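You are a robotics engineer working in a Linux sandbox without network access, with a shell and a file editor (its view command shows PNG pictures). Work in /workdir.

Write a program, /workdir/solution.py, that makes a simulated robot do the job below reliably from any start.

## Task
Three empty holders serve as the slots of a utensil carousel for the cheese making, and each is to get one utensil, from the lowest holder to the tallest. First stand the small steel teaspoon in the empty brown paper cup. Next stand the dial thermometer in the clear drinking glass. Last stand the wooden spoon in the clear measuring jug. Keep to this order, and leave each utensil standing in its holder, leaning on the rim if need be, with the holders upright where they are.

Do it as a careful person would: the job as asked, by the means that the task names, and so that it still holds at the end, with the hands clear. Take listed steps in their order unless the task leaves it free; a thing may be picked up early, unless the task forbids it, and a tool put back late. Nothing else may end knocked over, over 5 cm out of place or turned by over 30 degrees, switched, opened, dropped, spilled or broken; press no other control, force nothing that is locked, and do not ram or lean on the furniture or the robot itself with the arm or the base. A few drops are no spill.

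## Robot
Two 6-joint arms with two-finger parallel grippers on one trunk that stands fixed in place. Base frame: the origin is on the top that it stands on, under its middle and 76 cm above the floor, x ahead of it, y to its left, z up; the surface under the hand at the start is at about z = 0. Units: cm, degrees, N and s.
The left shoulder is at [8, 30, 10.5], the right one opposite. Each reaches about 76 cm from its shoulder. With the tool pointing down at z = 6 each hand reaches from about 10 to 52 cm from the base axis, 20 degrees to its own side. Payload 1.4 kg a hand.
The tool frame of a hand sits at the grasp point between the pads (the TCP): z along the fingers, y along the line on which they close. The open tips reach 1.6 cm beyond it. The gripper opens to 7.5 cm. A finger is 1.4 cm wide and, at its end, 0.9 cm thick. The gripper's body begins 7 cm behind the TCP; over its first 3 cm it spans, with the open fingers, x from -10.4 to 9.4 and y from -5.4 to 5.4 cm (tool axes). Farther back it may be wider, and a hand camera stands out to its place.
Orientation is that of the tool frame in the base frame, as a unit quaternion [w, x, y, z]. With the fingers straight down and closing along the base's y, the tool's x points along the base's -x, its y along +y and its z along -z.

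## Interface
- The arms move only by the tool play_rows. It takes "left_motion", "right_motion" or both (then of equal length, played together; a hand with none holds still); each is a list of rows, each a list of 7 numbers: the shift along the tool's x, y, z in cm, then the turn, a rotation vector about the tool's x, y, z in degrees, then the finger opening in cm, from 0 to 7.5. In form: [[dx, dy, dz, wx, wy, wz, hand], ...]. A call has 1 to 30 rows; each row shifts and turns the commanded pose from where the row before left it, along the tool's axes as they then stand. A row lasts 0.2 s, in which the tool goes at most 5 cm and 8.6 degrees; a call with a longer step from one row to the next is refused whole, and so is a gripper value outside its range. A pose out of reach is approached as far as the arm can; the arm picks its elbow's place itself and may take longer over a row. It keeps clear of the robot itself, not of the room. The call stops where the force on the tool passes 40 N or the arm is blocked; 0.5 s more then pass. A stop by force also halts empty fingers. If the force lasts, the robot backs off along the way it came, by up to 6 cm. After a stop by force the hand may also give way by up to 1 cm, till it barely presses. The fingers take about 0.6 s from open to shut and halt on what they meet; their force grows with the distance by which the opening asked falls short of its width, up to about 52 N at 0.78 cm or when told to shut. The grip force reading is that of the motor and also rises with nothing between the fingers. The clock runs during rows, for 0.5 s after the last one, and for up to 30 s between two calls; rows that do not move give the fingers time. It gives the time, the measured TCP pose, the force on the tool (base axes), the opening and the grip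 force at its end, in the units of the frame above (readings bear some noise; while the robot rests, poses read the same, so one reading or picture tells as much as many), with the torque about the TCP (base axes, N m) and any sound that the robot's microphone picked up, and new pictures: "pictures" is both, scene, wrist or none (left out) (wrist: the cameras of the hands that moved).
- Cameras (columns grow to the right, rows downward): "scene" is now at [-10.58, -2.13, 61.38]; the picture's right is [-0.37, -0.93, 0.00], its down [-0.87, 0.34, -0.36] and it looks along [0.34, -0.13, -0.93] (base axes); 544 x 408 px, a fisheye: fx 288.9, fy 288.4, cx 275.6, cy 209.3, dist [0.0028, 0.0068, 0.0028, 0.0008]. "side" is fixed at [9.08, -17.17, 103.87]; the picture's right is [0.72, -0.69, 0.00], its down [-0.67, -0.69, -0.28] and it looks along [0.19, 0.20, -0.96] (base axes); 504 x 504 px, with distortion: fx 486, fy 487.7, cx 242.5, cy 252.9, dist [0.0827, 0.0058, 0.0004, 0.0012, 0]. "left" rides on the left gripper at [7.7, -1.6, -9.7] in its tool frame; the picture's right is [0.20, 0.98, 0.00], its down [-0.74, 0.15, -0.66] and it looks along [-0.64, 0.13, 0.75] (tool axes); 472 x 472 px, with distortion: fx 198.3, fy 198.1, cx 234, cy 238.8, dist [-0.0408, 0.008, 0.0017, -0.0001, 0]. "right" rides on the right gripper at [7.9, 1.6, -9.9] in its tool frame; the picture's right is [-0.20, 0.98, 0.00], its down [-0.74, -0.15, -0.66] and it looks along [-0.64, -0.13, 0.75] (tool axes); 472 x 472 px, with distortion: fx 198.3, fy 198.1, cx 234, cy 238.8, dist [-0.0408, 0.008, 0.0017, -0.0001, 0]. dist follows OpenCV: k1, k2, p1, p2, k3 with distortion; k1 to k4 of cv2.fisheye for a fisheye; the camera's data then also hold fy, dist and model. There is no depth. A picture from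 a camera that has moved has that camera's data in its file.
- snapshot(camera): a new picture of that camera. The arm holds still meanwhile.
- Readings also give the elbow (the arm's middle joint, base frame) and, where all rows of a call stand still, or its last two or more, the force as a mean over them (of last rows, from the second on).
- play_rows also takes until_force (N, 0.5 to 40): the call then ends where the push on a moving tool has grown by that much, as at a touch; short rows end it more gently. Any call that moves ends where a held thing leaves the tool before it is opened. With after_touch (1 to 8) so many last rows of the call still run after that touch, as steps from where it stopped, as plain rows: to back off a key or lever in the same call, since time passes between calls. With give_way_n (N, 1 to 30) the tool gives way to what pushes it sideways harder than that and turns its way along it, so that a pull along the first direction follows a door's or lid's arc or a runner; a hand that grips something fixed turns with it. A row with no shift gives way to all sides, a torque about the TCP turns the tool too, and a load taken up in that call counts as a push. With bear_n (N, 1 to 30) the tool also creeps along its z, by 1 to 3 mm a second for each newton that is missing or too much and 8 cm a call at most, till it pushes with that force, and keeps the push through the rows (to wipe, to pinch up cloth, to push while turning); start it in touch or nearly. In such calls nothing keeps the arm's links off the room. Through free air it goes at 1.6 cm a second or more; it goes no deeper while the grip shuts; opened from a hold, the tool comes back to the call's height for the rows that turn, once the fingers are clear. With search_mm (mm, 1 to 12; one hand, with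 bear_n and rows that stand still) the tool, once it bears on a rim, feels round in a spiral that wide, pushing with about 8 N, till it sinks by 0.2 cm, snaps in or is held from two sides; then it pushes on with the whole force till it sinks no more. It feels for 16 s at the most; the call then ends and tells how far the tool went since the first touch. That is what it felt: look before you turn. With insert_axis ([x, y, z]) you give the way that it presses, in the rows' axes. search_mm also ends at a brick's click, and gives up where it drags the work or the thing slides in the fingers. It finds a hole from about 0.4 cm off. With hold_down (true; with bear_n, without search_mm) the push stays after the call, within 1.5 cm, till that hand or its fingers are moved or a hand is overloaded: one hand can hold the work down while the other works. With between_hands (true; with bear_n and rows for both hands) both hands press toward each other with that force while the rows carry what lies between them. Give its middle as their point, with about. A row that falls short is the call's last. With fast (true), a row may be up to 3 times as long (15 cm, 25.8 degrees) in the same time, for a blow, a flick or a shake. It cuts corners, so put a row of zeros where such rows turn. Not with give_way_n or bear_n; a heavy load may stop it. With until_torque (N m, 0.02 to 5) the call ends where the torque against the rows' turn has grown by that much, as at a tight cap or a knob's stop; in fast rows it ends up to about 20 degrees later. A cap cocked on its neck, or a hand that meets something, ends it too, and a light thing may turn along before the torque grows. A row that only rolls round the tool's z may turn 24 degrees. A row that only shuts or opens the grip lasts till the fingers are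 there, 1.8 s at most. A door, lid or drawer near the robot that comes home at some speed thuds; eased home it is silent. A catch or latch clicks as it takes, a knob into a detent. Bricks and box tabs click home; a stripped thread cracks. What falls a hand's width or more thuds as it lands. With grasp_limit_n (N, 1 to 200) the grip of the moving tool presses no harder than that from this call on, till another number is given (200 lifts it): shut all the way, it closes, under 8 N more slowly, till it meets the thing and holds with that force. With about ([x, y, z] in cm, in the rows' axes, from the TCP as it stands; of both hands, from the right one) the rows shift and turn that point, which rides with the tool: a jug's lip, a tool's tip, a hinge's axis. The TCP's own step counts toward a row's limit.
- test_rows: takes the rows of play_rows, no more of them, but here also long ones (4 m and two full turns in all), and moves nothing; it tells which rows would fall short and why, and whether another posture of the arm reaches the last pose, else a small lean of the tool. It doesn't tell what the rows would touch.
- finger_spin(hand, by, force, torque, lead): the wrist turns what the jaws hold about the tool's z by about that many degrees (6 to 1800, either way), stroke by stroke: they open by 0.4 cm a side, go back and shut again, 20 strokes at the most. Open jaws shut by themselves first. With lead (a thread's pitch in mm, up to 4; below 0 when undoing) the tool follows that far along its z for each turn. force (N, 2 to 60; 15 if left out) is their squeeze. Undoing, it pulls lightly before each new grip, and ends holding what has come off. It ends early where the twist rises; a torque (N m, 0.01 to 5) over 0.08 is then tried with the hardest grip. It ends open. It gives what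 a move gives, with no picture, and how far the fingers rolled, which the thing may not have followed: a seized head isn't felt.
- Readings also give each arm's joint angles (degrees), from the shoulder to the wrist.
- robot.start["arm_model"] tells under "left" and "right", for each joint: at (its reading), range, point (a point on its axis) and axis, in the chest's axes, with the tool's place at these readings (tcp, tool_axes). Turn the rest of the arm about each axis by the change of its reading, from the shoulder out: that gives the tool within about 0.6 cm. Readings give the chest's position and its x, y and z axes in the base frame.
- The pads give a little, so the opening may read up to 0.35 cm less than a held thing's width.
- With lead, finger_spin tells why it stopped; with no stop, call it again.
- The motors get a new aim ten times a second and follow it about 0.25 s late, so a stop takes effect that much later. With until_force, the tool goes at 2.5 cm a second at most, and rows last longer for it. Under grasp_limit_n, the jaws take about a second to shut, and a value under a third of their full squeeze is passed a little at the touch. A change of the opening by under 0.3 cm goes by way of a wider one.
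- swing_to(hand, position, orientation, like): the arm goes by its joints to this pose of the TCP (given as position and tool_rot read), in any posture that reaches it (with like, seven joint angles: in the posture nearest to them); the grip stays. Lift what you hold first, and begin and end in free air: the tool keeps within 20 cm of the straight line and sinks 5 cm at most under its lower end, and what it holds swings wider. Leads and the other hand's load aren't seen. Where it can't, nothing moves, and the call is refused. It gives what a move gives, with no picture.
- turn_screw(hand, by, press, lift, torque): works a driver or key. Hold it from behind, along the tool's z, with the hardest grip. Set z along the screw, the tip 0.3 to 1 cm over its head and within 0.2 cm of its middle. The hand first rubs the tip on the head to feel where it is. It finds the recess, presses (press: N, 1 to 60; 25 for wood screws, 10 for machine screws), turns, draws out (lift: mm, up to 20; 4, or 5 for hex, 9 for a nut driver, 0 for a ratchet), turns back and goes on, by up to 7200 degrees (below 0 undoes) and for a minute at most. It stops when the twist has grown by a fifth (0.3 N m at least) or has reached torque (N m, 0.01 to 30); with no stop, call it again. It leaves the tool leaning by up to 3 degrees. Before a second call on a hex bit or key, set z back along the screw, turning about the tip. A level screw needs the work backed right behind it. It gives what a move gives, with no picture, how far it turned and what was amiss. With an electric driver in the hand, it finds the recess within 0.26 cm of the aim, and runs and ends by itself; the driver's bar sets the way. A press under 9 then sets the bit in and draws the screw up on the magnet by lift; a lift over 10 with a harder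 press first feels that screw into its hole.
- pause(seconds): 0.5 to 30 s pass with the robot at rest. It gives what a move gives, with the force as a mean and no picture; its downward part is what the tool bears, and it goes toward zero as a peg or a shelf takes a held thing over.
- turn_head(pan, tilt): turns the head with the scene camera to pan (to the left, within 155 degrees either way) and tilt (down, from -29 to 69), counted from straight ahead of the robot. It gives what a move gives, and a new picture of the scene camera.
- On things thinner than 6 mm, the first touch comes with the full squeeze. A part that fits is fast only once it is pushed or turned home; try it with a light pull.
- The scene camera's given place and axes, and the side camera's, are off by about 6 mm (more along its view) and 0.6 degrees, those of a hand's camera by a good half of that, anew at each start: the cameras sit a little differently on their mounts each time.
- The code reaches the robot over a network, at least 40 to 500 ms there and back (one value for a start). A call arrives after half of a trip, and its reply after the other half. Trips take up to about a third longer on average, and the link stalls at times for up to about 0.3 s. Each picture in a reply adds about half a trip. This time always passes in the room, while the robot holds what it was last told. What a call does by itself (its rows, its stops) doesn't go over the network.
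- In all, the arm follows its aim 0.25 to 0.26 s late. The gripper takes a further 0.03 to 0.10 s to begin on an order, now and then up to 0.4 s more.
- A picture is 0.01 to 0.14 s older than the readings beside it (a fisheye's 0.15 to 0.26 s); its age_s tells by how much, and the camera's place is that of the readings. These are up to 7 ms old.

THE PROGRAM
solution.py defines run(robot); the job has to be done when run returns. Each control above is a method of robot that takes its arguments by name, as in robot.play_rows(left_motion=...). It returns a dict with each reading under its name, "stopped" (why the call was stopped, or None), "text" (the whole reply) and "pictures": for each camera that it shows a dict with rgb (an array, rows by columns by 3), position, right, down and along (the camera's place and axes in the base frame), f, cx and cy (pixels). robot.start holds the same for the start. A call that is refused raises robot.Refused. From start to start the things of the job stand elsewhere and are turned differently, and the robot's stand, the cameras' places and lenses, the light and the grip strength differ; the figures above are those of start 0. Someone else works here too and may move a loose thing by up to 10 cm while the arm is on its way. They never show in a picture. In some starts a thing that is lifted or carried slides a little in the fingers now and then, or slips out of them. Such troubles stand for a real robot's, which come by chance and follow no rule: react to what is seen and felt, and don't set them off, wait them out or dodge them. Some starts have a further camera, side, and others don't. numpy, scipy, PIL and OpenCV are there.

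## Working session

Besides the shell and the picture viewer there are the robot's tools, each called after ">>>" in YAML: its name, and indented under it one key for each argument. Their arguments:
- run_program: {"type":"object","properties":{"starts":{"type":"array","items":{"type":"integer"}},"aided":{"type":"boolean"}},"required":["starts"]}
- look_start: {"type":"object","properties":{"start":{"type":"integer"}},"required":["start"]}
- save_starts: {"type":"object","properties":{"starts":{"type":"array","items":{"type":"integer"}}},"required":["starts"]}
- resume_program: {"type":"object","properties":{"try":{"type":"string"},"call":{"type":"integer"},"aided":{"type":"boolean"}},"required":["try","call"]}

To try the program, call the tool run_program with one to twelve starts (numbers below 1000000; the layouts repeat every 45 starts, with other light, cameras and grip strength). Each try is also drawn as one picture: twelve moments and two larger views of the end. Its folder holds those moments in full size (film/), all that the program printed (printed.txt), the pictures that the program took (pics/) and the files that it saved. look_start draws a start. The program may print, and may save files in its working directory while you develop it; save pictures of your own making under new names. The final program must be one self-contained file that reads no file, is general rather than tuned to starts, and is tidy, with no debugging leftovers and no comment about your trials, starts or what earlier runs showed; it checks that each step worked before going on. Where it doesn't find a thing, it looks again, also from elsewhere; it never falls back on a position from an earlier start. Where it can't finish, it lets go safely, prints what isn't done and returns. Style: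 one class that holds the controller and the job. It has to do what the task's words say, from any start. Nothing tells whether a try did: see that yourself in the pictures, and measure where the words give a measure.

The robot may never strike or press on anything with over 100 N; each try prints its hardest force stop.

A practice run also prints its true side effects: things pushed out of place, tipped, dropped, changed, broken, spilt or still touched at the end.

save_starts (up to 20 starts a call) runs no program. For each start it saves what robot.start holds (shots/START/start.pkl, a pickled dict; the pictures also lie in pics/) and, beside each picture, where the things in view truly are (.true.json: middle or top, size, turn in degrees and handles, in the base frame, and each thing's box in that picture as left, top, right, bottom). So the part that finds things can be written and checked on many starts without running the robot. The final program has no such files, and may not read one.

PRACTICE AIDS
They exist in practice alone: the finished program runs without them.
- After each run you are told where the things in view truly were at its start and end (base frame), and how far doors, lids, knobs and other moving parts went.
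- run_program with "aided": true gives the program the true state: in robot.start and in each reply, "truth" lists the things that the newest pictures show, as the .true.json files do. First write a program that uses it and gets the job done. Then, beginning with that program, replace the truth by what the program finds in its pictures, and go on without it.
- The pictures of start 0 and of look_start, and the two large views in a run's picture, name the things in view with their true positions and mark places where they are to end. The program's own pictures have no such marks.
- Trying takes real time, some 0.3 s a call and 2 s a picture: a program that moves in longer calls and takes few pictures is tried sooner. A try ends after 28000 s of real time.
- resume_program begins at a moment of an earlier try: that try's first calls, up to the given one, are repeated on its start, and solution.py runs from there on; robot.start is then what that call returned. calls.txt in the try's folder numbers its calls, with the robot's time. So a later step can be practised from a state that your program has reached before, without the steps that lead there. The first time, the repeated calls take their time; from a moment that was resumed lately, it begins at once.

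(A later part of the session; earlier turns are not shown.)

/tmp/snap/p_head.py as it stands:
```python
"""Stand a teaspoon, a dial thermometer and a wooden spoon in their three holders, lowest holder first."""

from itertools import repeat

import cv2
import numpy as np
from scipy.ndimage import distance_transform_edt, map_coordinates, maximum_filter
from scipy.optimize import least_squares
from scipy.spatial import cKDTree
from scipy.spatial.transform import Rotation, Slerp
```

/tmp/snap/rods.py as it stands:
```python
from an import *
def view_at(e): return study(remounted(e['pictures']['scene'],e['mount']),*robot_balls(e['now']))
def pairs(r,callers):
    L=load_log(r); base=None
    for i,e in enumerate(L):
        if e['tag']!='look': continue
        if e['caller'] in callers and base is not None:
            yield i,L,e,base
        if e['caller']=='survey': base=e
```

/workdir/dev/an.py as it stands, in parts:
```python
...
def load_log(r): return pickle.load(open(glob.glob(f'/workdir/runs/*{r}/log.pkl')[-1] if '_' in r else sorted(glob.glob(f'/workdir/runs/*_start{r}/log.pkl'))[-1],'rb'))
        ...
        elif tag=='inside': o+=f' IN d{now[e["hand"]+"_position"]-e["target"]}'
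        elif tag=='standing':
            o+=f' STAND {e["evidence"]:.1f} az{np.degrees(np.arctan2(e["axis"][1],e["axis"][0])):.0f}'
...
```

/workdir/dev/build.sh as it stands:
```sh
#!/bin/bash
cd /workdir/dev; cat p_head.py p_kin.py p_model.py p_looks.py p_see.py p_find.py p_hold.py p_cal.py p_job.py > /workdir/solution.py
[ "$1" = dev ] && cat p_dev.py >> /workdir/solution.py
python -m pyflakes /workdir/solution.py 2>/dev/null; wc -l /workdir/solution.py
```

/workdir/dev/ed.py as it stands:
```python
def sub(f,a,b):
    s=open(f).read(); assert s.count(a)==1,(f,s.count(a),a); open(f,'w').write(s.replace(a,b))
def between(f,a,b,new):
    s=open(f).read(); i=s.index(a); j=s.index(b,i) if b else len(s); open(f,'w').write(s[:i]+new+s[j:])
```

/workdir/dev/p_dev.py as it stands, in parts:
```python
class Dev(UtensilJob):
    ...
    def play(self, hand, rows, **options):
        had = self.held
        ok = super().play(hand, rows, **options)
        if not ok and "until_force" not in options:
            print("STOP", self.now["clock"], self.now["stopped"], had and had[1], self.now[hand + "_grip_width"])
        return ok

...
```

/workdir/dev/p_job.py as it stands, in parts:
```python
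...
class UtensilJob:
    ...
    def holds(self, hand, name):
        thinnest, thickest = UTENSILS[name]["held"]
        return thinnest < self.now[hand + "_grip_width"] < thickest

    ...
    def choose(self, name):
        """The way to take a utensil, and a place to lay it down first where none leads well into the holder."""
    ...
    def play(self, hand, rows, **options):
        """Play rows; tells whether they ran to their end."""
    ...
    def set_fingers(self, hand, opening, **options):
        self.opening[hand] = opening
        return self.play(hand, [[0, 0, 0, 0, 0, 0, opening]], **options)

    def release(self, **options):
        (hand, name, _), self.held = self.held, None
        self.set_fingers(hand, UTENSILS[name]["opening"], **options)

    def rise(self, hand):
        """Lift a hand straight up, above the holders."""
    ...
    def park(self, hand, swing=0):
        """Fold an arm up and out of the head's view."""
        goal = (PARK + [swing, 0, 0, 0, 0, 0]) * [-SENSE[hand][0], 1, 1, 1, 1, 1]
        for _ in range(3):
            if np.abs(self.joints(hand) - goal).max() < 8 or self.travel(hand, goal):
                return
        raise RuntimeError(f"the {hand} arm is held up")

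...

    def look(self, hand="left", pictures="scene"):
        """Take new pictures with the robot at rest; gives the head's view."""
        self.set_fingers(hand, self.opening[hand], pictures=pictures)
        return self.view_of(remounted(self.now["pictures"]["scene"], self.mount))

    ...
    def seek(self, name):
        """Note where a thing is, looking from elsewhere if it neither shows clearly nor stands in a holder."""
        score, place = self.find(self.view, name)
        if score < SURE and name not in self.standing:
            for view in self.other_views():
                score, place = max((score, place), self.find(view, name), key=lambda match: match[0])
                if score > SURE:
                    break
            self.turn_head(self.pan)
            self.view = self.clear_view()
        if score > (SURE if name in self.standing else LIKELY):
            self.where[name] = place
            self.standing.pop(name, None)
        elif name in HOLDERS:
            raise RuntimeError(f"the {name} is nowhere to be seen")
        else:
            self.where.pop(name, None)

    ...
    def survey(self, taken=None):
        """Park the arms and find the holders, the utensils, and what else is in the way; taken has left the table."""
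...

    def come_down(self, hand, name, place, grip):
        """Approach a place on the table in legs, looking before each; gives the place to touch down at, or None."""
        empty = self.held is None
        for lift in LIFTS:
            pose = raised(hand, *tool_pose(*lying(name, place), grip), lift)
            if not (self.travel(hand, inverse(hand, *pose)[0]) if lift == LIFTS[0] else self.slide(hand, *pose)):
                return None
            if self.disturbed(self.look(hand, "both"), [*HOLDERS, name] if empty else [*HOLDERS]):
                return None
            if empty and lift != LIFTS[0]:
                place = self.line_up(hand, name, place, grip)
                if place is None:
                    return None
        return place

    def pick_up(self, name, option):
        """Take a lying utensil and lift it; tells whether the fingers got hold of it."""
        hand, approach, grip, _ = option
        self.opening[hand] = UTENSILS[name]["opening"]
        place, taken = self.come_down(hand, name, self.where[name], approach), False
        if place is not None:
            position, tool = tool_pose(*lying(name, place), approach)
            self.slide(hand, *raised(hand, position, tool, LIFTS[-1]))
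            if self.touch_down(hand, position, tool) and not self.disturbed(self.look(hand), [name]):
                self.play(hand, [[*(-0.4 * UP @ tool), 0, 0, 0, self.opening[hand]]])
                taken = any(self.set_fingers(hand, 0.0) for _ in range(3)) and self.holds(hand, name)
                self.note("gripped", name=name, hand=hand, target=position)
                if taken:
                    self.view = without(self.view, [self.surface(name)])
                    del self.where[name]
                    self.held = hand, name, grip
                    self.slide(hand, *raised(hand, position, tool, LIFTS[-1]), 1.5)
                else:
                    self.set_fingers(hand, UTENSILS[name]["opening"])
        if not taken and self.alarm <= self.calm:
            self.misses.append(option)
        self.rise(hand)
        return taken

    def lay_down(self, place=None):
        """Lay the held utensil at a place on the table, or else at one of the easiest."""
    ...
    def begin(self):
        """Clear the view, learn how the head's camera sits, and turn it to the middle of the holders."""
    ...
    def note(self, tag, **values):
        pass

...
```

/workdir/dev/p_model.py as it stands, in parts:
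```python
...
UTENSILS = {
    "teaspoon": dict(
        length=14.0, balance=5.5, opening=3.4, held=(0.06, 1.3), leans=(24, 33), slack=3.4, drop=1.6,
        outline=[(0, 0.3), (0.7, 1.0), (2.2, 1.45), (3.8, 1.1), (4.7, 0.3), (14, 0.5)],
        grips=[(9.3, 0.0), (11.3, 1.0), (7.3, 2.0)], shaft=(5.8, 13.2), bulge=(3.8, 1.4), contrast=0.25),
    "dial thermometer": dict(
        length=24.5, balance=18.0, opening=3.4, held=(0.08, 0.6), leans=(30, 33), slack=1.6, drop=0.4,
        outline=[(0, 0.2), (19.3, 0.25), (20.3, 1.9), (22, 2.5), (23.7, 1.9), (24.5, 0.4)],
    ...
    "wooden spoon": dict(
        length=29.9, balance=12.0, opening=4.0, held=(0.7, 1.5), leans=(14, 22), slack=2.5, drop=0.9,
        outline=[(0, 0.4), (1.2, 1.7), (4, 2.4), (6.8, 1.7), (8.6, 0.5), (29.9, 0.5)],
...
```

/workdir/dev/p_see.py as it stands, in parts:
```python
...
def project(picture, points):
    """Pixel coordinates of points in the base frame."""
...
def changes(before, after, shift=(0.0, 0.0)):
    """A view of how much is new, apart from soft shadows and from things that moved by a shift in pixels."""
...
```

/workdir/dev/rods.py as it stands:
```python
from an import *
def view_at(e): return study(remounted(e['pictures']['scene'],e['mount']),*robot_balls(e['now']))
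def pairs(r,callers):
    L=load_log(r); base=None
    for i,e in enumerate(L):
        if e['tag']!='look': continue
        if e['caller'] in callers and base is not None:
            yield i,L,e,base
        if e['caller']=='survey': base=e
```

View /tmp/v8.png

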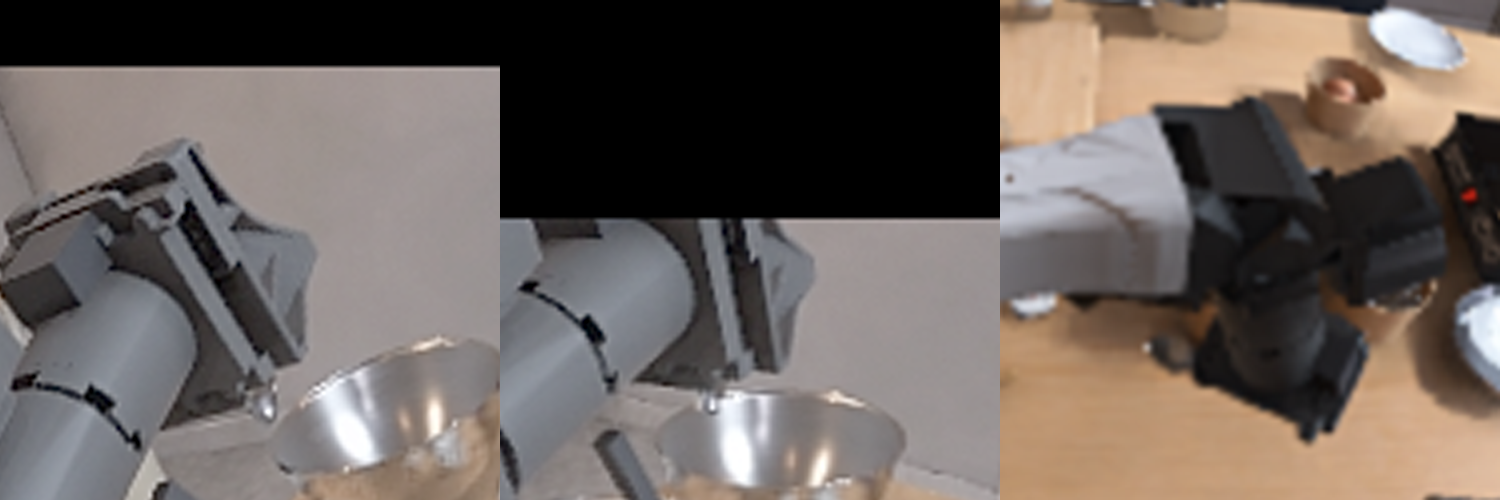

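```bash
cd /workdir/dev; python - <<'E'
from ed import *
sub('p_model.py','opening=3.4, held=(0.06, 1.3)','opening=3.4, squeeze=15, held=(0.06, 1.3)')
sub('p_model.py','opening=3.4, held=(0.08, 0.6)','opening=3.4, squeeze=200, held=(0.08, 0.6)')
sub('p_model.py','opening=4.0, held','opening=4.0, squeeze=200, held')
sub('p_job.py','''taken = any(self.set_fingers(hand, 0.0) for _ in range(3)) and self.holds(hand, name)''',
'''shut = any(self.set_fingers(hand, 0.0, grasp_limit_n=UTENSILS[name]["squeeze"]) for _ in range(3))
                taken = shut and self.holds(hand, name)''')
sub('p_dev.py','''        ok = super().play(hand, rows, **options)
''','''        ok = super().play(hand, rows, **options)
        if had: self.note("carry", w=self.now[had[0] + "_grip_width"], g=self.now[had[0] + "_grip_force"])
''')
sub('p_dev.py','''    def look(''','''    def release(self, **options):
        self.note("release", w=self.now[self.held[0] + "_grip_width"], g=self.now[self.held[0] + "_grip_force"])
        super().release(**options)

    def look(''')
E
cat > x4.py <<'E'


def run(robot):
    import pickle
    job = Dev(robot); job.begin(); job.survey(); name = "teaspoon"
    try:
        for force in (8, 14, 22, 8, 14, 22):
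            UTENSILS[name]["squeeze"] = force
            job.misses = []
            option, place = job.choose(name); hand = option.hand; n = len(job.log)
            taken = job.pick_up(name, option)
            if job.held:
                job.park(hand)
            if job.held:
                job.look(hand); job.lay_down(np.array([22.0, 0, 90 if hand == "left" else -90]))
            ws = [(e["w"], round(e["g"])) for e in job.log[n:] if e["tag"] == "carry"]
            print(force, hand[0], "d%.0f" % -option.grip[0][0], [w for i, w in enumerate(ws) if i == 0 or abs(w[0] - ws[i - 1][0]) > 0.04], [(e["now"][hand + "_grip_width"], e["now"][hand + "_grip_force"]) for e in job.log[n:] if e["tag"] == "gripped"])
            job.survey(name if taken else None)
    finally:
        pickle.dump(job.log, open("log.pkl", "wb"))
E
./build.sh dev; cat x4.py >> ../solution.py
```

```text
1324 /workdir/solution.py
```

>>> run_program:
  starts: [112,119,101]
  aided: true

```text
start 112: the program ran to its end; ended at 449 s after 177 calls; force stops 0; side effects: none; picture: runs/023_start112/film.png
truly, at the start (base frame, cm): teaspoon middle [14.2, -5.0, 0.7], turned 132.0 degrees; paper cup middle [32.0, -18.0, 4.0], turned -90.0 degrees; dial thermometer middle [33.5, -0.4, 0.6], turned -90.0 degrees; drinking glass middle [46.4, -6.5, 5.6], turned 40.0 degrees; wooden spoon middle [20.2, 21.4, 0.8], turned 96.0 degrees; measuring jug middle [46.2, 12.4, 7.3], turned 104.0 degrees; paper cup of salt middle [33.1, -34.7, 4.0], turned 10.0 degrees; ricotta basket middle [47.0, 38.5, 3.6], turned -90.0 degrees; dough scraper middle [47.7, -27.4, 0.6], turned 90.0 degrees; dough scraper middle [46.1, -23.2, 0.9], turned -93.0 degrees; ricotta basket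 middle [60.0, 39.0, 3.6], turned -73.0 degrees; hob plus button middle [40.6, -52.7, 3.8], slid to -0.0 (shut 0.0, open 0.2); hob minus button middle [44.6, -52.7, 3.8], slid to -0.0 (shut 0.0, open 0.2); steel dish middle [27.7, -51.5, 1.6], turned -90.0 degrees; egg middle [66.1, -36.5, 3.3], turned 23.0 degrees; ladle middle [26.5, 62.0, 4.4], turned -88.0 degrees
truly, at the end (base frame, cm): teaspoon middle [22.4, -0.3, 0.7], turned 94.0 degrees; paper cup middle [32.0, -18.0, 4.0], turned -90.0 degrees; dial thermometer middle [33.5, -0.4, 0.6], turned -90.0 degrees; drinking glass middle [46.4, -6.5, 5.6], turned 40.0 degrees; wooden spoon middle [20.1, 21.5, 0.8], turned 96.0 degrees; measuring jug middle [46.2, 12.4, 7.3], turned 104.0 degrees
truly, parts that move: hob plus button slides from 0 (shut) to 2 (open) mm: -0 at the start, -0 to -0 on the way, -0 at the end; hob minus button slides from 0 (shut) to 2 (open) mm: -0 at the start, -0 to -0 on the way, -0 at the end
8 l d9 [(0.14, 34)] [(0.2, 34.7)]
14 l d9 [(0.51, 17)] [(0.42, 54.2)]
22 l d9 [(0.51, 24)] [(0.51, 24.7)]
8 l d9 [(0.53, 12)] [(0.53, 11.7)]
14 l d9 [(0.52, 15)] [(0.52, 15.1)]
22 l d9 [(0.5, 23)] [(0.51, 22.2)]

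start 119: the program crashed; ended at 103 s after 34 calls; force stops 0; side effects: teaspoon is still touched; picture: runs/023_start119/film.png
truly, at the start (base frame, cm): teaspoon middle [18.7, -14.0, 0.7], turned -148.0 degrees; paper cup middle [37.0, -13.0, 4.0], turned -90.0 degrees; dial thermometer middle [38.5, 4.6, 0.6], turned -90.0 degrees; drinking glass middle [54.4, 3.3, 5.6], turned -87.0 degrees; wooden spoon middle [21.6, 11.5, 0.8], turned 136.0 degrees; measuring jug middle [48.0, 18.5, 7.3], turned -90.0 degrees; paper cup of salt middle [38.1, -29.7, 4.0], turned 10.0 degrees; dough scraper middle [52.7, -22.4, 0.6], turned 90.0 degrees; hob plus button middle [45.6, -47.7, 3.8], slid to -0.0 (shut 0.0, open 0.2); ricotta basket middle [52.0, 43.5, 3.6], turned -90.0 degrees; steel dish middle [32.7, -46.5, 1.6], turned -90.0 degrees; hob minus button middle [49.6, -47.7, 3.8], slid to -0.0 (shut 0.0, open 0.2); dough scraper middle [51.1, -18.2, 0.9], turned -93.0 degrees; skimmer middle [33.8, -59.6, 2.0], turned -86.0 degrees; ricotta basket middle [65.0, 44.0, 3.6], turned -73.0 degrees; hob power button middle [64.0, -47.7, 3.8], slid to -0.0 (shut 0.0, open 0.2)
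truly, at the end (base frame, cm): teaspoon middle [31.5, 32.0, 49.8], turned 3.0 degrees; paper cup middle [37.0, -13.0, 4.0], turned -90.0 degrees; dial thermometer middle [38.5, 4.6, 0.6], turned -90.0 degrees; drinking glass middle [54.4, 3.3, 5.6], turned -87.0 degrees; wooden spoon middle [21.6, 11.5, 0.8], turned 136.0 degrees; measuring jug middle [48.0, 18.5, 7.3], turned -90.0 degrees
truly, parts that move: hob plus button slides from 0 (shut) to 2 (open) mm: -0 at the start, -0 to -0 on the way, -0 at the end; hob minus button slides from 0 (shut) to 2 (open) mm: -0 at the start, -0 to -0 on the way, -0 at the end; hob power button slides from 0 (shut) to 2 (open) mm: -0 at the start, -0 to -0 on the way, -0 at the end
disturbed 91.8 ['pape', 'drin', 'meas'] [0.45 0.03 0.04]
8 l d9 [(0.61, 11)] [(0.61, 11.2)]
Traceback (most recent call last):
  File "solution.py", line 1334, in run
    option, place = job.choose(name); hand = option.hand; n = len(job.log)
                    ~~~~~~~~~~^^^^^^
  File "solution.py", line 830, in choose
    pick = np.array([self.rate_option(name, option, trees[option.hand]) for option in options])
                     ~~~~~~~~~~~~~~~~^^^^^^^^^^^^^^^^^^^^^^^^^^^^^^^^^^
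  File "solution.py", line 816, in rate_option
    here = self.where[name][None]
           ~~~~~~~~~~^^^^^^
KeyError: 'teaspoon'

start 101: the program ran to its end; ended at 454 s after 145 calls; force stops 0; side effects: none; picture: runs/023_start101/film.png
truly, at the start (base frame, cm): teaspoon middle [19.6, -19.3, 0.7], turned 29.0 degrees; paper cup middle [37.0, -13.0, 4.0], turned -90.0 degrees; dial thermometer middle [20.0, 2.7, 0.6], turned -154.0 degrees; drinking glass middle [49.3, -4.0, 5.6], turned -94.0 degrees; wooden spoon middle [18.7, 18.5, 0.8], turned 9.0 degrees; measuring jug middle [50.2, 17.1, 7.3], turned -87.0 degrees; paper cup of salt middle [38.1, -29.7, 4.0], turned 10.0 degrees; dough scraper middle [52.7, -22.4, 0.6], turned 90.0 degrees; ricotta basket middle [52.0, 43.5, 3.6], turned -90.0 degrees; hob plus button middle [45.6, -47.7, 3.8], slid to -0.0 (shut 0.0, open 0.2); steel dish middle [32.7, -46.5, 1.6], turned -90.0 degrees; hob minus button middle [49.6, -47.7, 3.8], slid to -0.0 (shut 0.0, open 0.2); dough scraper middle [51.1, -18.2, 0.9], turned -93.0 degrees; ricotta basket middle [65.0, 44.0, 3.6], turned -73.0 degrees; skimmer middle [33.8, -59.6, 2.0], turned -86.0 degrees; hob power button middle [64.0, -47.7, 3.8], slid to -0.0 (shut 0.0, open 0.2)
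truly, at the end (base frame, cm): teaspoon middle [20.3, 0.7, 0.7], turned 104.0 degrees; paper cup middle [37.0, -13.0, 4.0], turned -90.0 degrees; dial thermometer middle [20.2, 2.2, 0.6], turned -152.0 degrees; drinking glass middle [49.3, -4.0, 5.6], turned -94.0 degrees; wooden spoon middle [18.7, 18.5, 0.8], turned 9.0 degrees; measuring jug middle [50.2, 17.1, 7.3], turned -87.0 degrees
truly, parts that move: hob plus button slides from 0 (shut) to 2 (open) mm: -0 at the start, -0 to -0 on the way, -0 at the end; hob minus button slides from 0 (shut) to 2 (open) mm: -0 at the start, -0 to -0 on the way, -0 at the end; hob power button slides from 0 (shut) to 2 (open) mm: -0 at the start, -0 to -0 on the way, -0 at the end
disturbed 54.4 ['pape', 'drin', 'meas', 'teas'] [0.1  0.06 0.1  0.62]
8 l d9 [] []
14 l d5 [] []
22 l d5 [] []
8 l d5 [(0.54, 9), (0.5, 6)] [(0.54, 9.3)]
14 l d9 [(0.56, 16)] [(0.57, 15.5)]
22 l d9 [(0.21, 25)] [(0.21, 24.4)]
```

```bash
cd /workdir/dev; python an.py 101 50 260 | cut -c1-230; python - <<'E'
from rods import *
from PIL import Image
L=load_log('101'); ims=[]
for e in L:
    if e['tag']=='look' and e['caller']=='come_down' and 60<e['now']['clock']<130 and len(ims)<3: ims.append(e['pictures']['left']['rgb'])
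L=load_log('022_start117'); 
k=[i for i,e in enumerate(L) if e['tag']=='standing'][0]; looks=[e for e in L[:k] if e['tag']=='look' and e['caller']=='clear_view']
a,b=view_at(looks[-2]),view_at(looks[-1]); c=project(b,np.array([37,-23,6.])); S=7; M=np.float32([[S,0,236-S*c[0]],[0,S,236-S*c[1]]]); W=lambda im:cv2.warpAffine(im,M,(472,472),flags=cv2.INTER_CUBIC)
ch=changes(a,b); im=W(b['rgb']); e=L[k]
for q in (e['end'],e['end']-14*e['axis']): cv2.circle(im,tuple(np.int32(project(b,q)*S+M[:,2]).tolist()),4,(0,255,0),1)
row=[W(a['rgb']),im,np.dstack([W(np.uint8(np.clip(ch['new']/0.25,0,1)*255))]*3)]
Image.fromarray(np.vstack([np.hstack(ims),np.hstack(row)])).save('/tmp/v8.png')
E
```

```text
 s0.1/0
25 54 come_d sh0.10,0.06,0.10,0.62 s0.4/1
28 65 clear_ pap 0.92(0.1) dri 1.07(0.4) mea 0.95(0.3) woo 1.16(0.3) dia 1.24(0.1) tea 0.78(0.2) | c5.8 (2.5 0.0 inf)
36 86 come_d sh0.12,0.04,0.11,0.01 s0.2/1
39 92 come_d sh0.09,0.03,0.15,0.08 lu 0.92 a-2.0 l-2.1 y-2 s0.2/0
43 97 come_d sh0.06,0.09,0.10,0.11 lu 0.69 a-1.9 l0.5 y0 s0.5/1 s!2.0/5 s0.3/1
49 111 clear_ pap 0.92(0.1) dri 1.08(0.4) mea 0.97(0.3) woo 1.16(0.2) dia 1.21(0.1) tea 0.79(0.2) | c5.8 (2.5 0.0 inf)
57 133 come_d sh0.11,0.05,0.07,-0.00 s0.3/1
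60 138 come_d sh0.14,0.02,0.12,0.03 lu 0.94 a-1.9 l-2.2 y-2 s0.2/0
64 143 come_d sh0.07,0.10,0.13,0.11 lu 0.66 a-2.1 l0.6 y0 s0.3/1 s!1.7/5 s0.2/1
70 158 clear_ pap 0.93(0.1) dri 1.09(0.4) mea 0.97(0.3) woo 1.16(0.2) dia 1.21(0.0) tea 0.79(0.2) | c5.8 (2.5 0.0 inf)
78 186 come_d sh0.09,0.06,0.12,0.00 s0.2/0
81 191 come_d sh0.14,0.06,0.19,0.05 lu 0.93 a-1.9 l-2.2 y-2 s0.2/0
85 196 come_d sh0.10,0.11,0.09,0.14 lu 0.68 a-1.9 l0.6 y0 s0.4/1 s1.3/4 T!2.3/3
91 205 pick_u sh0.01 GRIP l teas w0.54 d[-0.1 -0.3  0.7] s0.8/2 s0.1/1
100 223 run w0.54 tiperr [ 1.5 -0.1 -0.9]
103 229 come_d w0.54 tiperr [ 1.3 -0.2  4.3] sh0.04,0.10,0.11 s0.4/1
108 234 come_d w0.54 tiperr [1.1 0.  4.6] sh0.04,0.21,0.11 s0.1/0
113 238 come_d w0.54 tiperr [1.2 0.  4.4] sh0.09,0.11,0.20 s0.2/0 T!2.2/1 s0.3/3
121 252 clear_ pap 0.93(0.1) dri 1.08(0.4) mea 0.96(0.3) STAND -0.0 az-20/90.0 z[-0.3, 1.8] woo 1.16(0.3) dia 1.06(0.1) tea 0.68
129 259 other_ tea 0.72(0.2)
```

View /tmp/v8.png

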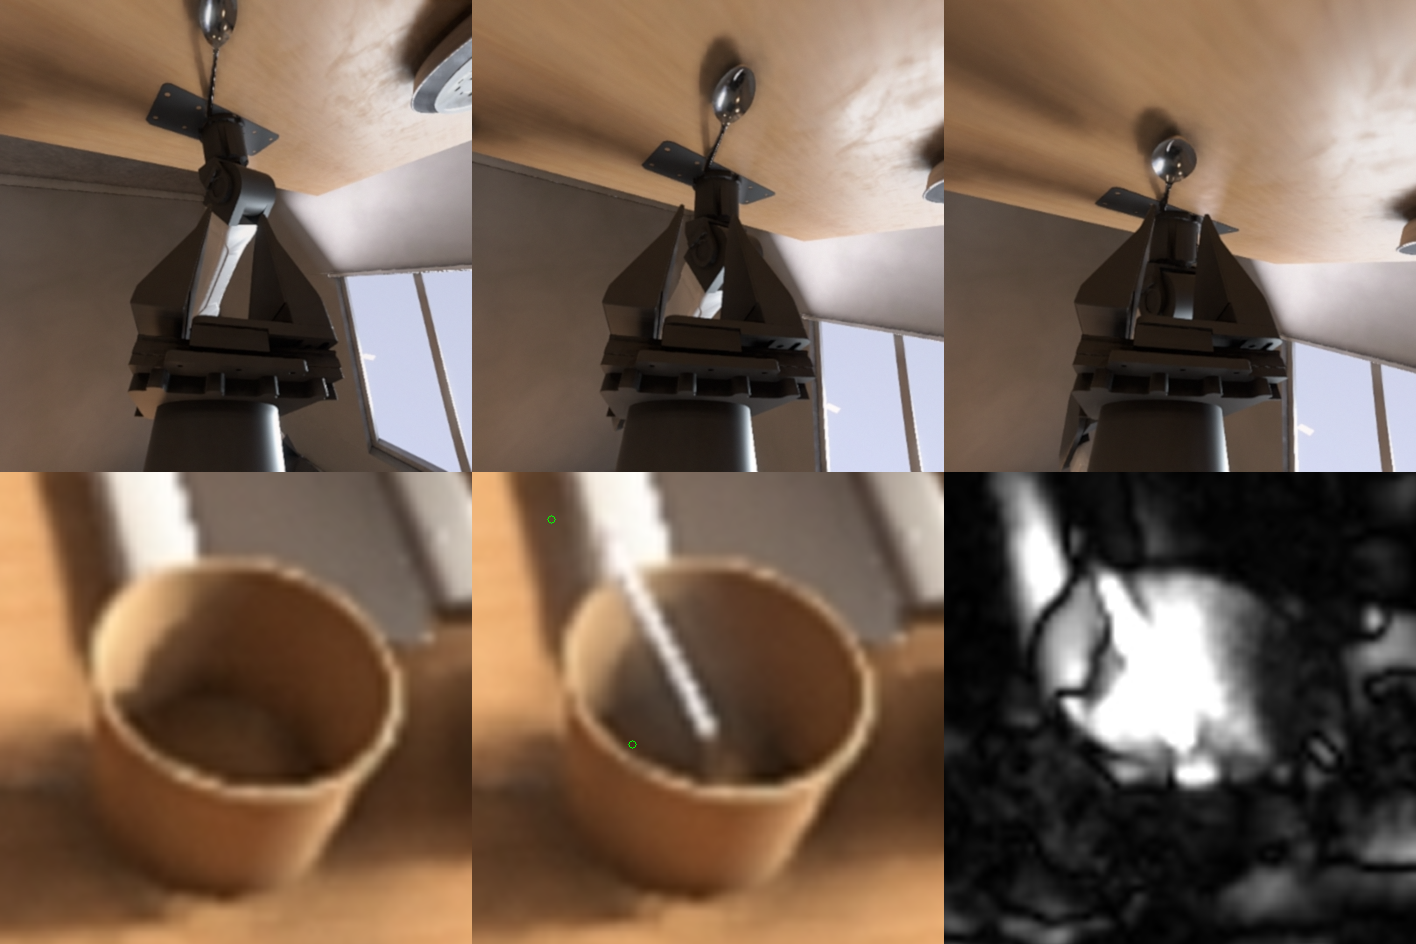

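```bash
cd /workdir/dev; ls; cat build.sh; wc -l p_*.py; cat p_head.py p_kin.py p_model.py
```

```text
HW.pkl
W.pkl
W2.old
an.py
an2.py
an3.py
an4.py
build.sh
c1.py
c2.py
cand.pkl
cand.py
common.py
data.py
ds.py
ed.py
ev1.pkl
ev1.py
ev2.pkl
ev2.py
feas.py
feat.pkl
feat.py
fit.py
geo.py
h2.pkl
h2.py
h3.py
hg.py
hmine.pkl
hmine.py
k1.py
k2.py
kin.py
mc.pkl
mc.py
mc2.py
mine.pkl
mine.py
mock.py
old
p_aided.py
p_cal.py
p_dev.py
p_exp.py
p_find.py
p_head.py
p_hold.py
p_job.py
p_kin.py
p_looks.py
p_model.py
p_see.py
park.py
pk.py
plan_test.py
pnp.py
r1.py
r2.py
r3.py
rods.py
sheet.py
show.py
t1.py
t10.py
t11.py
t12.pkl
t12.py
t13.py
t14.py
t15.py
t2.py
t3.py
t4.py
t5.py
t6.py
t7.py
t8.py
t9.py
u1.py
u2.py
u3.py
v1.py
v2.py
v3.py
v4.py
v5.py
v6.py
v7.py
v8.py
w1.py
x1.py
x2.py
x3.py
x4.py
#!/bin/bash
cd /workdir/dev; cat p_head.py p_kin.py p_model.py p_looks.py p_see.py p_find.py p_hold.py p_cal.py p_job.py > /workdir/solution.py
[ "$1" = dev ] && cat p_dev.py >> /workdir/solution.py
python -m pyflakes /workdir/solution.py 2>/dev/null; wc -l /workdir/solution.py
  146 p_aided.py
   27 p_cal.py
   48 p_dev.py
   40 p_exp.py
   57 p_find.py
   12 p_head.py
  158 p_hold.py
  631 p_job.py
   67 p_kin.py
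   15 p_looks.py
  195 p_model.py
  114 p_see.py
 1510 total
"""Stand a teaspoon, a dial thermometer and a wooden spoon in their three holders, lowest holder first."""

from collections import namedtuple
from itertools import product, repeat

import cv2
import numpy as np
from scipy.ndimage import distance_transform_edt, map_coordinates, maximum_filter
from scipy.optimize import least_squares
from scipy.spatial import cKDTree
from scipy.spatial.transform import Rotation, Slerp

UP = np.array([0.0, 0.0, 1.0])
HANDS = ("left", "right")
FOOT = {"left": np.array([6.0, 30.0, 0.0]), "right": np.array([6.0, -30.0, 0.0])}
SENSE = {"left": np.array([-1, 1, 1, 1, -1, -1]), "right": np.ones(6)}
LIMITS = np.array([[-146, 146], [-86, 116], [20, 172], [-86, 86], [-78, 78], [-116, 116]])
SHOULDER = np.array([2.0, 10.5])
UPPER_ARM, FOREARM, FOREARM_SKEW, WRIST = 26.4, 25.22, -13.76, 7.4
NEAREST_WRIST = 5.5
WRIST_TO_TCP = np.array([4.4, 0.0, 16.63])


def turn(axis, degrees):
    """Rotation matrices about a coordinate axis (0, 1 or 2)."""
    angle = np.radians(np.asarray(degrees, float))
    i, j = (axis + 1) % 3, (axis + 2) % 3
    matrix = np.zeros(angle.shape + (3, 3))
    matrix[..., axis, axis] = 1
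    matrix[..., i, i] = matrix[..., j, j] = np.cos(angle)
    matrix[..., j, i] = np.sin(angle)
    matrix[..., i, j] = -np.sin(angle)
    return matrix


def heading(degrees):
    return turn(2, degrees)[..., 0]


def forward(hand, q):
    """Joint centres from the shoulder to the TCP, the wrist's frame and the tool's frame."""
    q = np.asarray(q, float)
    plane = turn(2, q[..., 0])
    upper = plane @ turn(1, q[..., 1])
    fore = plane @ turn(1, q[..., 1] + q[..., 2] + FOREARM_SKEW)
    wrist = plane @ turn(1, q[..., 1] + q[..., 2] + q[..., 3])
    tool = wrist @ turn(0, q[..., 4]) @ turn(2, q[..., 5])
    steps = [FOOT[hand] + SHOULDER[0] * plane[..., 0] + SHOULDER[1] * UP, UPPER_ARM * upper[..., 2],
             FOREARM * fore[..., 2], WRIST * wrist[..., 2], tool @ WRIST_TO_TCP]
    return np.cumsum(steps, axis=0), wrist, tool


def inverse(hand, position, tool):
    """Joint angles for tool poses, and how many degrees they keep from a limit or from folding over the foot."""
    centre = position - tool @ WRIST_TO_TCP - FOOT[hand]
    yaw = np.degrees(np.arctan2(centre[..., 1], centre[..., 0]))
    local = turn(2, -yaw) @ tool
    pitch = (np.arctan2(local[..., 0, 2], local[..., 2, 2]) + np.pi / 4) % (2 * np.pi) - np.pi / 4
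    swing = -np.arcsin(np.clip(local[..., 1, 2], -1, 1))
    roll = np.arctan2(local[..., 1, 0], local[..., 1, 1])
    radius = np.hypot(centre[..., 0], centre[..., 1])
    out = radius - WRIST * np.sin(pitch) - SHOULDER[0]
    up = centre[..., 2] - WRIST * np.cos(pitch) - SHOULDER[1]
    cosine = (out ** 2 + up ** 2 - UPPER_ARM ** 2 - FOREARM ** 2) / (2 * UPPER_ARM * FOREARM)
    bend = np.arccos(np.clip(cosine, -1, 1))
    lift = np.arctan2(out, up) - np.arctan2(FOREARM * np.sin(bend), UPPER_ARM + FOREARM * np.cos(bend))
    elbow = bend - np.radians(FOREARM_SKEW)
    q = np.stack([yaw, *np.degrees([lift, elbow, pitch - lift - elbow, swing, roll])], -1)
    return q, np.minimum(np.minimum(q - LIMITS[:, 0], LIMITS[:, 1] - q).min(-1), 2 * (radius - NEAREST_WRIST))


def raised(hand, position, tool, lift):
    """A tool pose lifted straight up, and tipped outward as far as the wrist's range asks for."""
    position = position + lift * UP
    for _ in range(6):
        q = inverse(hand, position, tool)[0]
        plane = turn(2, q[..., 0])
        tool = plane @ turn(1, 0.6 * np.minimum(LIMITS[3, 1] - 9 - q[..., 3], 0)) @ np.swapaxes(plane, -1, -2) @ tool
    return position, tool


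# Utensils run from the working end (which goes into the holder) to the top end. They are let go at one of
# their leans, with some slack to the rim and a small drop to the holder's floor.
# outline: (distance from the working end, half width); grips: (distance, cost of choosing it);
# shaft: from where to where it can be taken to be moved out of a tight spot;
# bulge: (distance, height) of the bowl or dial next to the shaft; contrast: how much it stands out in a picture.
UTENSILS = {
    "teaspoon": dict(
        length=14.0, balance=5.5, opening=3.4, squeeze=15, held=(0.06, 1.3), leans=(24, 33), slack=3.4, drop=1.6,
        outline=[(0, 0.3), (0.7, 1.0), (2.2, 1.45), (3.8, 1.1), (4.7, 0.3), (14, 0.5)],
        grips=[(9.3, 0.0), (11.3, 1.0), (7.3, 2.0)], shaft=(5.8, 13.2), bulge=(3.8, 1.4), contrast=0.25),
    "dial thermometer": dict(
        length=24.5, balance=18.0, opening=3.4, squeeze=200, held=(0.08, 0.6), leans=(30, 33), slack=1.6, drop=0.4,
        outline=[(0, 0.2), (19.3, 0.25), (20.3, 1.9), (22, 2.5), (23.7, 1.9), (24.5, 0.4)],
        grips=[(17.3, 0.0), (16.0, 0.3), (14.0, 1.5), (12.0, 3.0)], shaft=(1.5, 18.0), bulge=(19.8, 1.2), contrast=0.12),
    "wooden spoon": dict(
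        length=29.9, balance=12.0, opening=4.0, squeeze=200, held=(0.7, 1.5), leans=(14, 22), slack=2.5, drop=0.9,
        outline=[(0, 0.4), (1.2, 1.7), (4, 2.4), (6.8, 1.7), (8.6, 0.5), (29.9, 0.5)],
        grips=[(18.5, 0.0), (21.5, 0.5), (25.0, 1.5), (16.0, 0.8), (12.5, 2.0)], shaft=(10.0, 28.5), bulge=(7.0, 1.6), contrast=0.22),
}
# Holders are cones; floor is the height of the inner bottom.
HOLDERS = {
    "paper cup": dict(height=8.0, rim=5.35, foot=4.7, floor=0.6, tones=(-0.18, -0.18)),
    "drinking glass": dict(height=11.2, rim=4.75, foot=3.6, floor=1.4, tones=(0.0, 0.05)),
    "measuring jug": dict(height=14.5, rim=6.15, foot=4.95, floor=0.5, tones=(0.1, 0.33)),
}
STEPS = {"teaspoon": "paper cup", "dial thermometer": "drinking glass", "wooden spoon": "measuring jug"}
LYING_HEIGHT = 0.5
FINGER = np.array([[0, 0.4, 1.0, 0.6], [0, 0.6, -0.3, 0.9], [-0.6, 0.9, -1.9, 1.4], [-2.1, 0.9, -1.3, 1.2],
                   [-1, 1.5, -4, 1.9], [-3.7, 1.3, -3.8, 1.6], [-6, 1.2, -5.1, 1.6], [-8.6, 1.0, -5.9, 1.6]])
PALM = np.array([[x, y, -7.7, 2.5] for x in (-8, -4.6, -1.2) for y in (-2.6, 2.6)] + [[-4.4, 0, -12, 3.3]])
CAMERA = np.array([[8.3, 1.7, -10.5, 2.1], [4.8, 1.0, -11.3, 1.2], [1.5, 0.5, -12, 1.3]])
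FINGER_SLANT = 36
TILTS = (20, 10, 0, -12, -24)
TIP_BALLS, LINK_BALLS, SELF_LINKS = 6, 11, 7

# A way to take a utensil: the grip with which the open fingers come down, and the one that they have when shut.
Option = namedtuple("Option", "hand approach grip cost")


def unit(vector):
    return vector / np.linalg.norm(vector, axis=-1, keepdims=True)


def utensil_frame(direction, roll=0.0):
    """Axes of a utensil: x towards its working end, z through its underside."""
    across = unit(np.cross(direction, UP))
    return np.stack([direction, across, np.cross(direction, across)], -1) @ turn(0, roll)


def utensil_balls(name, step=1.2):
    """Balls (x, y, z, radius) that cover a utensil in its own frame, the working end at the origin."""
    spec = UTENSILS[name]
    along = np.linspace(0.3, spec["length"] - 0.3, int(spec["length"] / step) + 1)
    half = np.interp(along, *np.transpose(spec["outline"]))
    radius = np.minimum(half, 0.7)
    return np.array([[-a, side * (h - r), 0, r] for a, h, r in zip(along, half, radius)
                     for side in ((-1, 1) if h > r else (0,))])


def grip_of(distance, tilt, side, twist=0):
    """The tool's place and axes in the utensil's frame; side says which way the tool's x points.

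    With a twist the fingers straddle the utensil askew, and turn it on the table as they shut.
    """
    axes = turn(2, twist) @ turn(1, tilt) @ turn(2, 0 if side > 0 else 180)
    reach = (1.6 + 0.7 * abs(np.tan(np.radians(tilt)))) - LYING_HEIGHT / np.cos(np.radians(tilt))
    return np.array([-distance, 0, 0]) - reach * axes[:, 2], axes


def clears_bulge(name, distance, tilt, side):
    """Whether the slanting backs of the fingers pass over a utensil's bowl or dial with this grip."""
    place, height = UTENSILS[name]["bulge"]
    behind = side * (place - distance)
    return behind < 0 or (behind - 0.7) * np.tan(np.radians(FINGER_SLANT - side * tilt)) > height


def grip_options(name, tight=False):
    """The usual ways to take a utensil, or the further ones that only serve to move it out of a tight spot."""
    spec = UTENSILS[name]
    grips, tilts, twists = spec["grips"], TILTS, (0,)
    if tight:
        grips = [(distance, 2 + abs(distance - spec["balance"]) / 4) for distance in np.linspace(*spec["shaft"], 7)]
        tilts, twists = TILTS + (-35, -45), (0, -28, 28)
    return [Option(hand, grip_of(distance, side * tilt, side, twist), grip_of(distance, side * tilt, side),
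                   cost + (min(side * tilt, 0) / 20) ** 2 + (tilt / 40) ** 2 + abs(twist) / 10)
            for hand, (distance, cost), side, tilt, twist in product(HANDS, grips, (1, -1), tilts, twists)
            if clears_bulge(name, distance, side * tilt, side)]


def hand_balls(hand, opening):
    """Balls that cover the gripper in the tool's frame, the fingertips first."""
    finger = FINGER + [0, opening / 2, 0, 0]
    both = np.stack([finger, finger * [1, -1, 1, 1]], 1).reshape(-1, 4)
    return np.vstack([both, PALM, CAMERA * [1, SENSE[hand][0], 1, 1]])


def tool_pose(end, axes, grip):
    """The tool's place and axes with which a grip puts a utensil's working end and axes there."""
    return end + axes @ grip[0], axes @ grip[1]


def held_pose(position, tool, grip):
    """The working end and the axes of a utensil in a grip."""
    axes = tool @ np.swapaxes(grip[1], -1, -2)
    return position - (axes @ grip[0][..., None])[..., 0], axes


def carried_balls(hand, opening, name=None, grip=None):
    """Balls that cover the gripper and the utensil in it, in the tool's frame."""
    if name is None:
        return hand_balls(hand, opening)
    held = utensil_balls(name, 2.0)
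    return np.vstack([hand_balls(hand, opening), np.c_[(held[:, :3] - grip[0]) @ grip[1], held[:, 3]]])


def arm_balls(hand, q, carried):
    """Centres and radii of the balls carried in the tool's frame, followed by those of the arm's links."""
    (shoulder, elbow, knuckle, wrist, tcp), wrist_axes, tool = forward(hand, q)
    crook = elbow + 6.0 * unit(np.cross(knuckle - elbow, wrist_axes[..., 1])) + 0.06 * (knuckle - elbow)
    links = [(wrist, 4.0), (wrist - 5.5 * wrist_axes[..., 0], 4.2), (knuckle, 4.7)]
    links += [(crook + part * (knuckle - crook), 4.5) for part in (0.75, 0.5, 0.25)] + [(crook, 5.0), (elbow, 5.5)]
    links += [(shoulder + part * (elbow - shoulder), 4.3) for part in (0.75, 0.5, 0.25)]
    centres = np.concatenate([tcp[..., None, :] + carried[:, :3] @ np.swapaxes(tool, -1, -2),
                              np.stack([centre for centre, _ in links], -2)], -2)
    return centres, np.r_[carried[:, 3], [radius for _, radius in links]]


def free_space(centres, radii, tree, grounded=0):
    """The gap from each ball of an arm to the room, the table and the arm itself; the first balls may be grounded."""
    gaps = np.minimum(tree.query(centres, distance_upper_bound=11)[0], 11)
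    gaps[..., grounded:] = np.minimum(gaps[..., grounded:], centres[..., grounded:, 2])
    gaps[..., -2:] = 11
    apart = np.linalg.norm(centres[..., :-LINK_BALLS, None, :] - centres[..., None, -SELF_LINKS:, :], axis=-1)
    gaps[..., :-LINK_BALLS] = np.minimum(gaps[..., :-LINK_BALLS], (apart - radii[-SELF_LINKS:]).min(-1))
    return gaps - radii


def hidden_share(eye, points, centres, radii):
    """For each set of balls: the share of the points that an eye sees in line with it."""
    along = (centres - eye) @ np.swapaxes(unit(points - eye), -1, -2)
    missed = np.sum((centres - eye) ** 2, -1, keepdims=True) - along ** 2
    return (missed < (radii[:, None] + 0.8) ** 2).any(-2).mean(-1)


def cone_points(centre, spec, step=0.8):
    """Points on the wall of a holder."""
    ring = heading(np.linspace(0, 360, int(2 * np.pi * spec["rim"] / step), endpoint=False))
    rise = np.linspace(0, 1, int(spec["height"] / step) + 2)[:, None, None]
    return (centre + (spec["foot"] + (spec["rim"] - spec["foot"]) * rise) * ring + spec["height"] * rise * UP).reshape(-1, 3)


def utensil_points(name, end, axes):
    balls = utensil_balls(name)
    return ball_points(end + balls[:, :3] @ axes.T, balls[:, 3])


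def ball_points(centres, radii):
    """Points on the surfaces of balls."""
    directions = unit(np.array([d for d in np.ndindex(3, 3, 3) if d != (1, 1, 1)]) - 1.0)
    return (centres[:, None] + radii[:, None, None] * directions).reshape(-1, 3)


def jug_handle(centre, yaws):
    """For each direction, points along the jug's handle, which reaches out at the top and hangs down."""
    out, height = np.transpose([(7, 13), (8.3, 13), (9.2, 12), (9.4, 10.5), (9.4, 9), (9.3, 7.5), (9.2, 6), (9.2, 4.7)])
    return centre + out[:, None] * heading(yaws)[:, None] + height[:, None] * UP


def lying(name, place):
    """The working end and the axes of a utensil that lies on the table at (x, y, yaw)."""
    direction = heading(place[..., 2])
    return place * [1, 1, 0] + LYING_HEIGHT * UP + UTENSILS[name]["length"] / 2 * direction, utensil_frame(direction)


def leaning(holder, azimuth, foothold=None):
    """The working end and the axes of a utensil on a holder's rim, from the holder's middle.

    The utensil points down towards the azimuth. It stands at a foothold (a complex number), or else near the wall.
    """
    spec = HOLDERS[holder]
    if foothold is None:
        foothold = (spec["foot"] - 1) * np.exp(1j * np.radians(azimuth))
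    end = np.stack(np.broadcast_arrays(foothold.real, foothold.imag, spec["floor"] + 0.2), -1)
    return end, utensil_frame(unit(end - (spec["height"] * UP - (spec["rim"] - 0.5) * heading(azimuth))))


def stand_balls():
    """Centres and radii of balls that cover the head, its leaning mast and the feet of both arms."""
    balls = [(0, 0, 1.5, 4.7), (0, 0, 5.5, 3.7), (-15, 0, 62, 10)] + [(2.4 - 0.3 * z, 0, z, 2.5) for z in range(9, 55, 3)]
    for x, y, _ in FOOT.values():
        balls += [(x, y, 3, 4.8), (x, y, 9, 5.5)]
        balls += [(x + dx, y + dy, -0.2, 1.8) for dx in (-2.2, 0, 2.2) for dy in np.linspace(-8.5, 8.5, 8)]
    return np.array(balls)[:, :3], np.array(balls)[:, 3]
```

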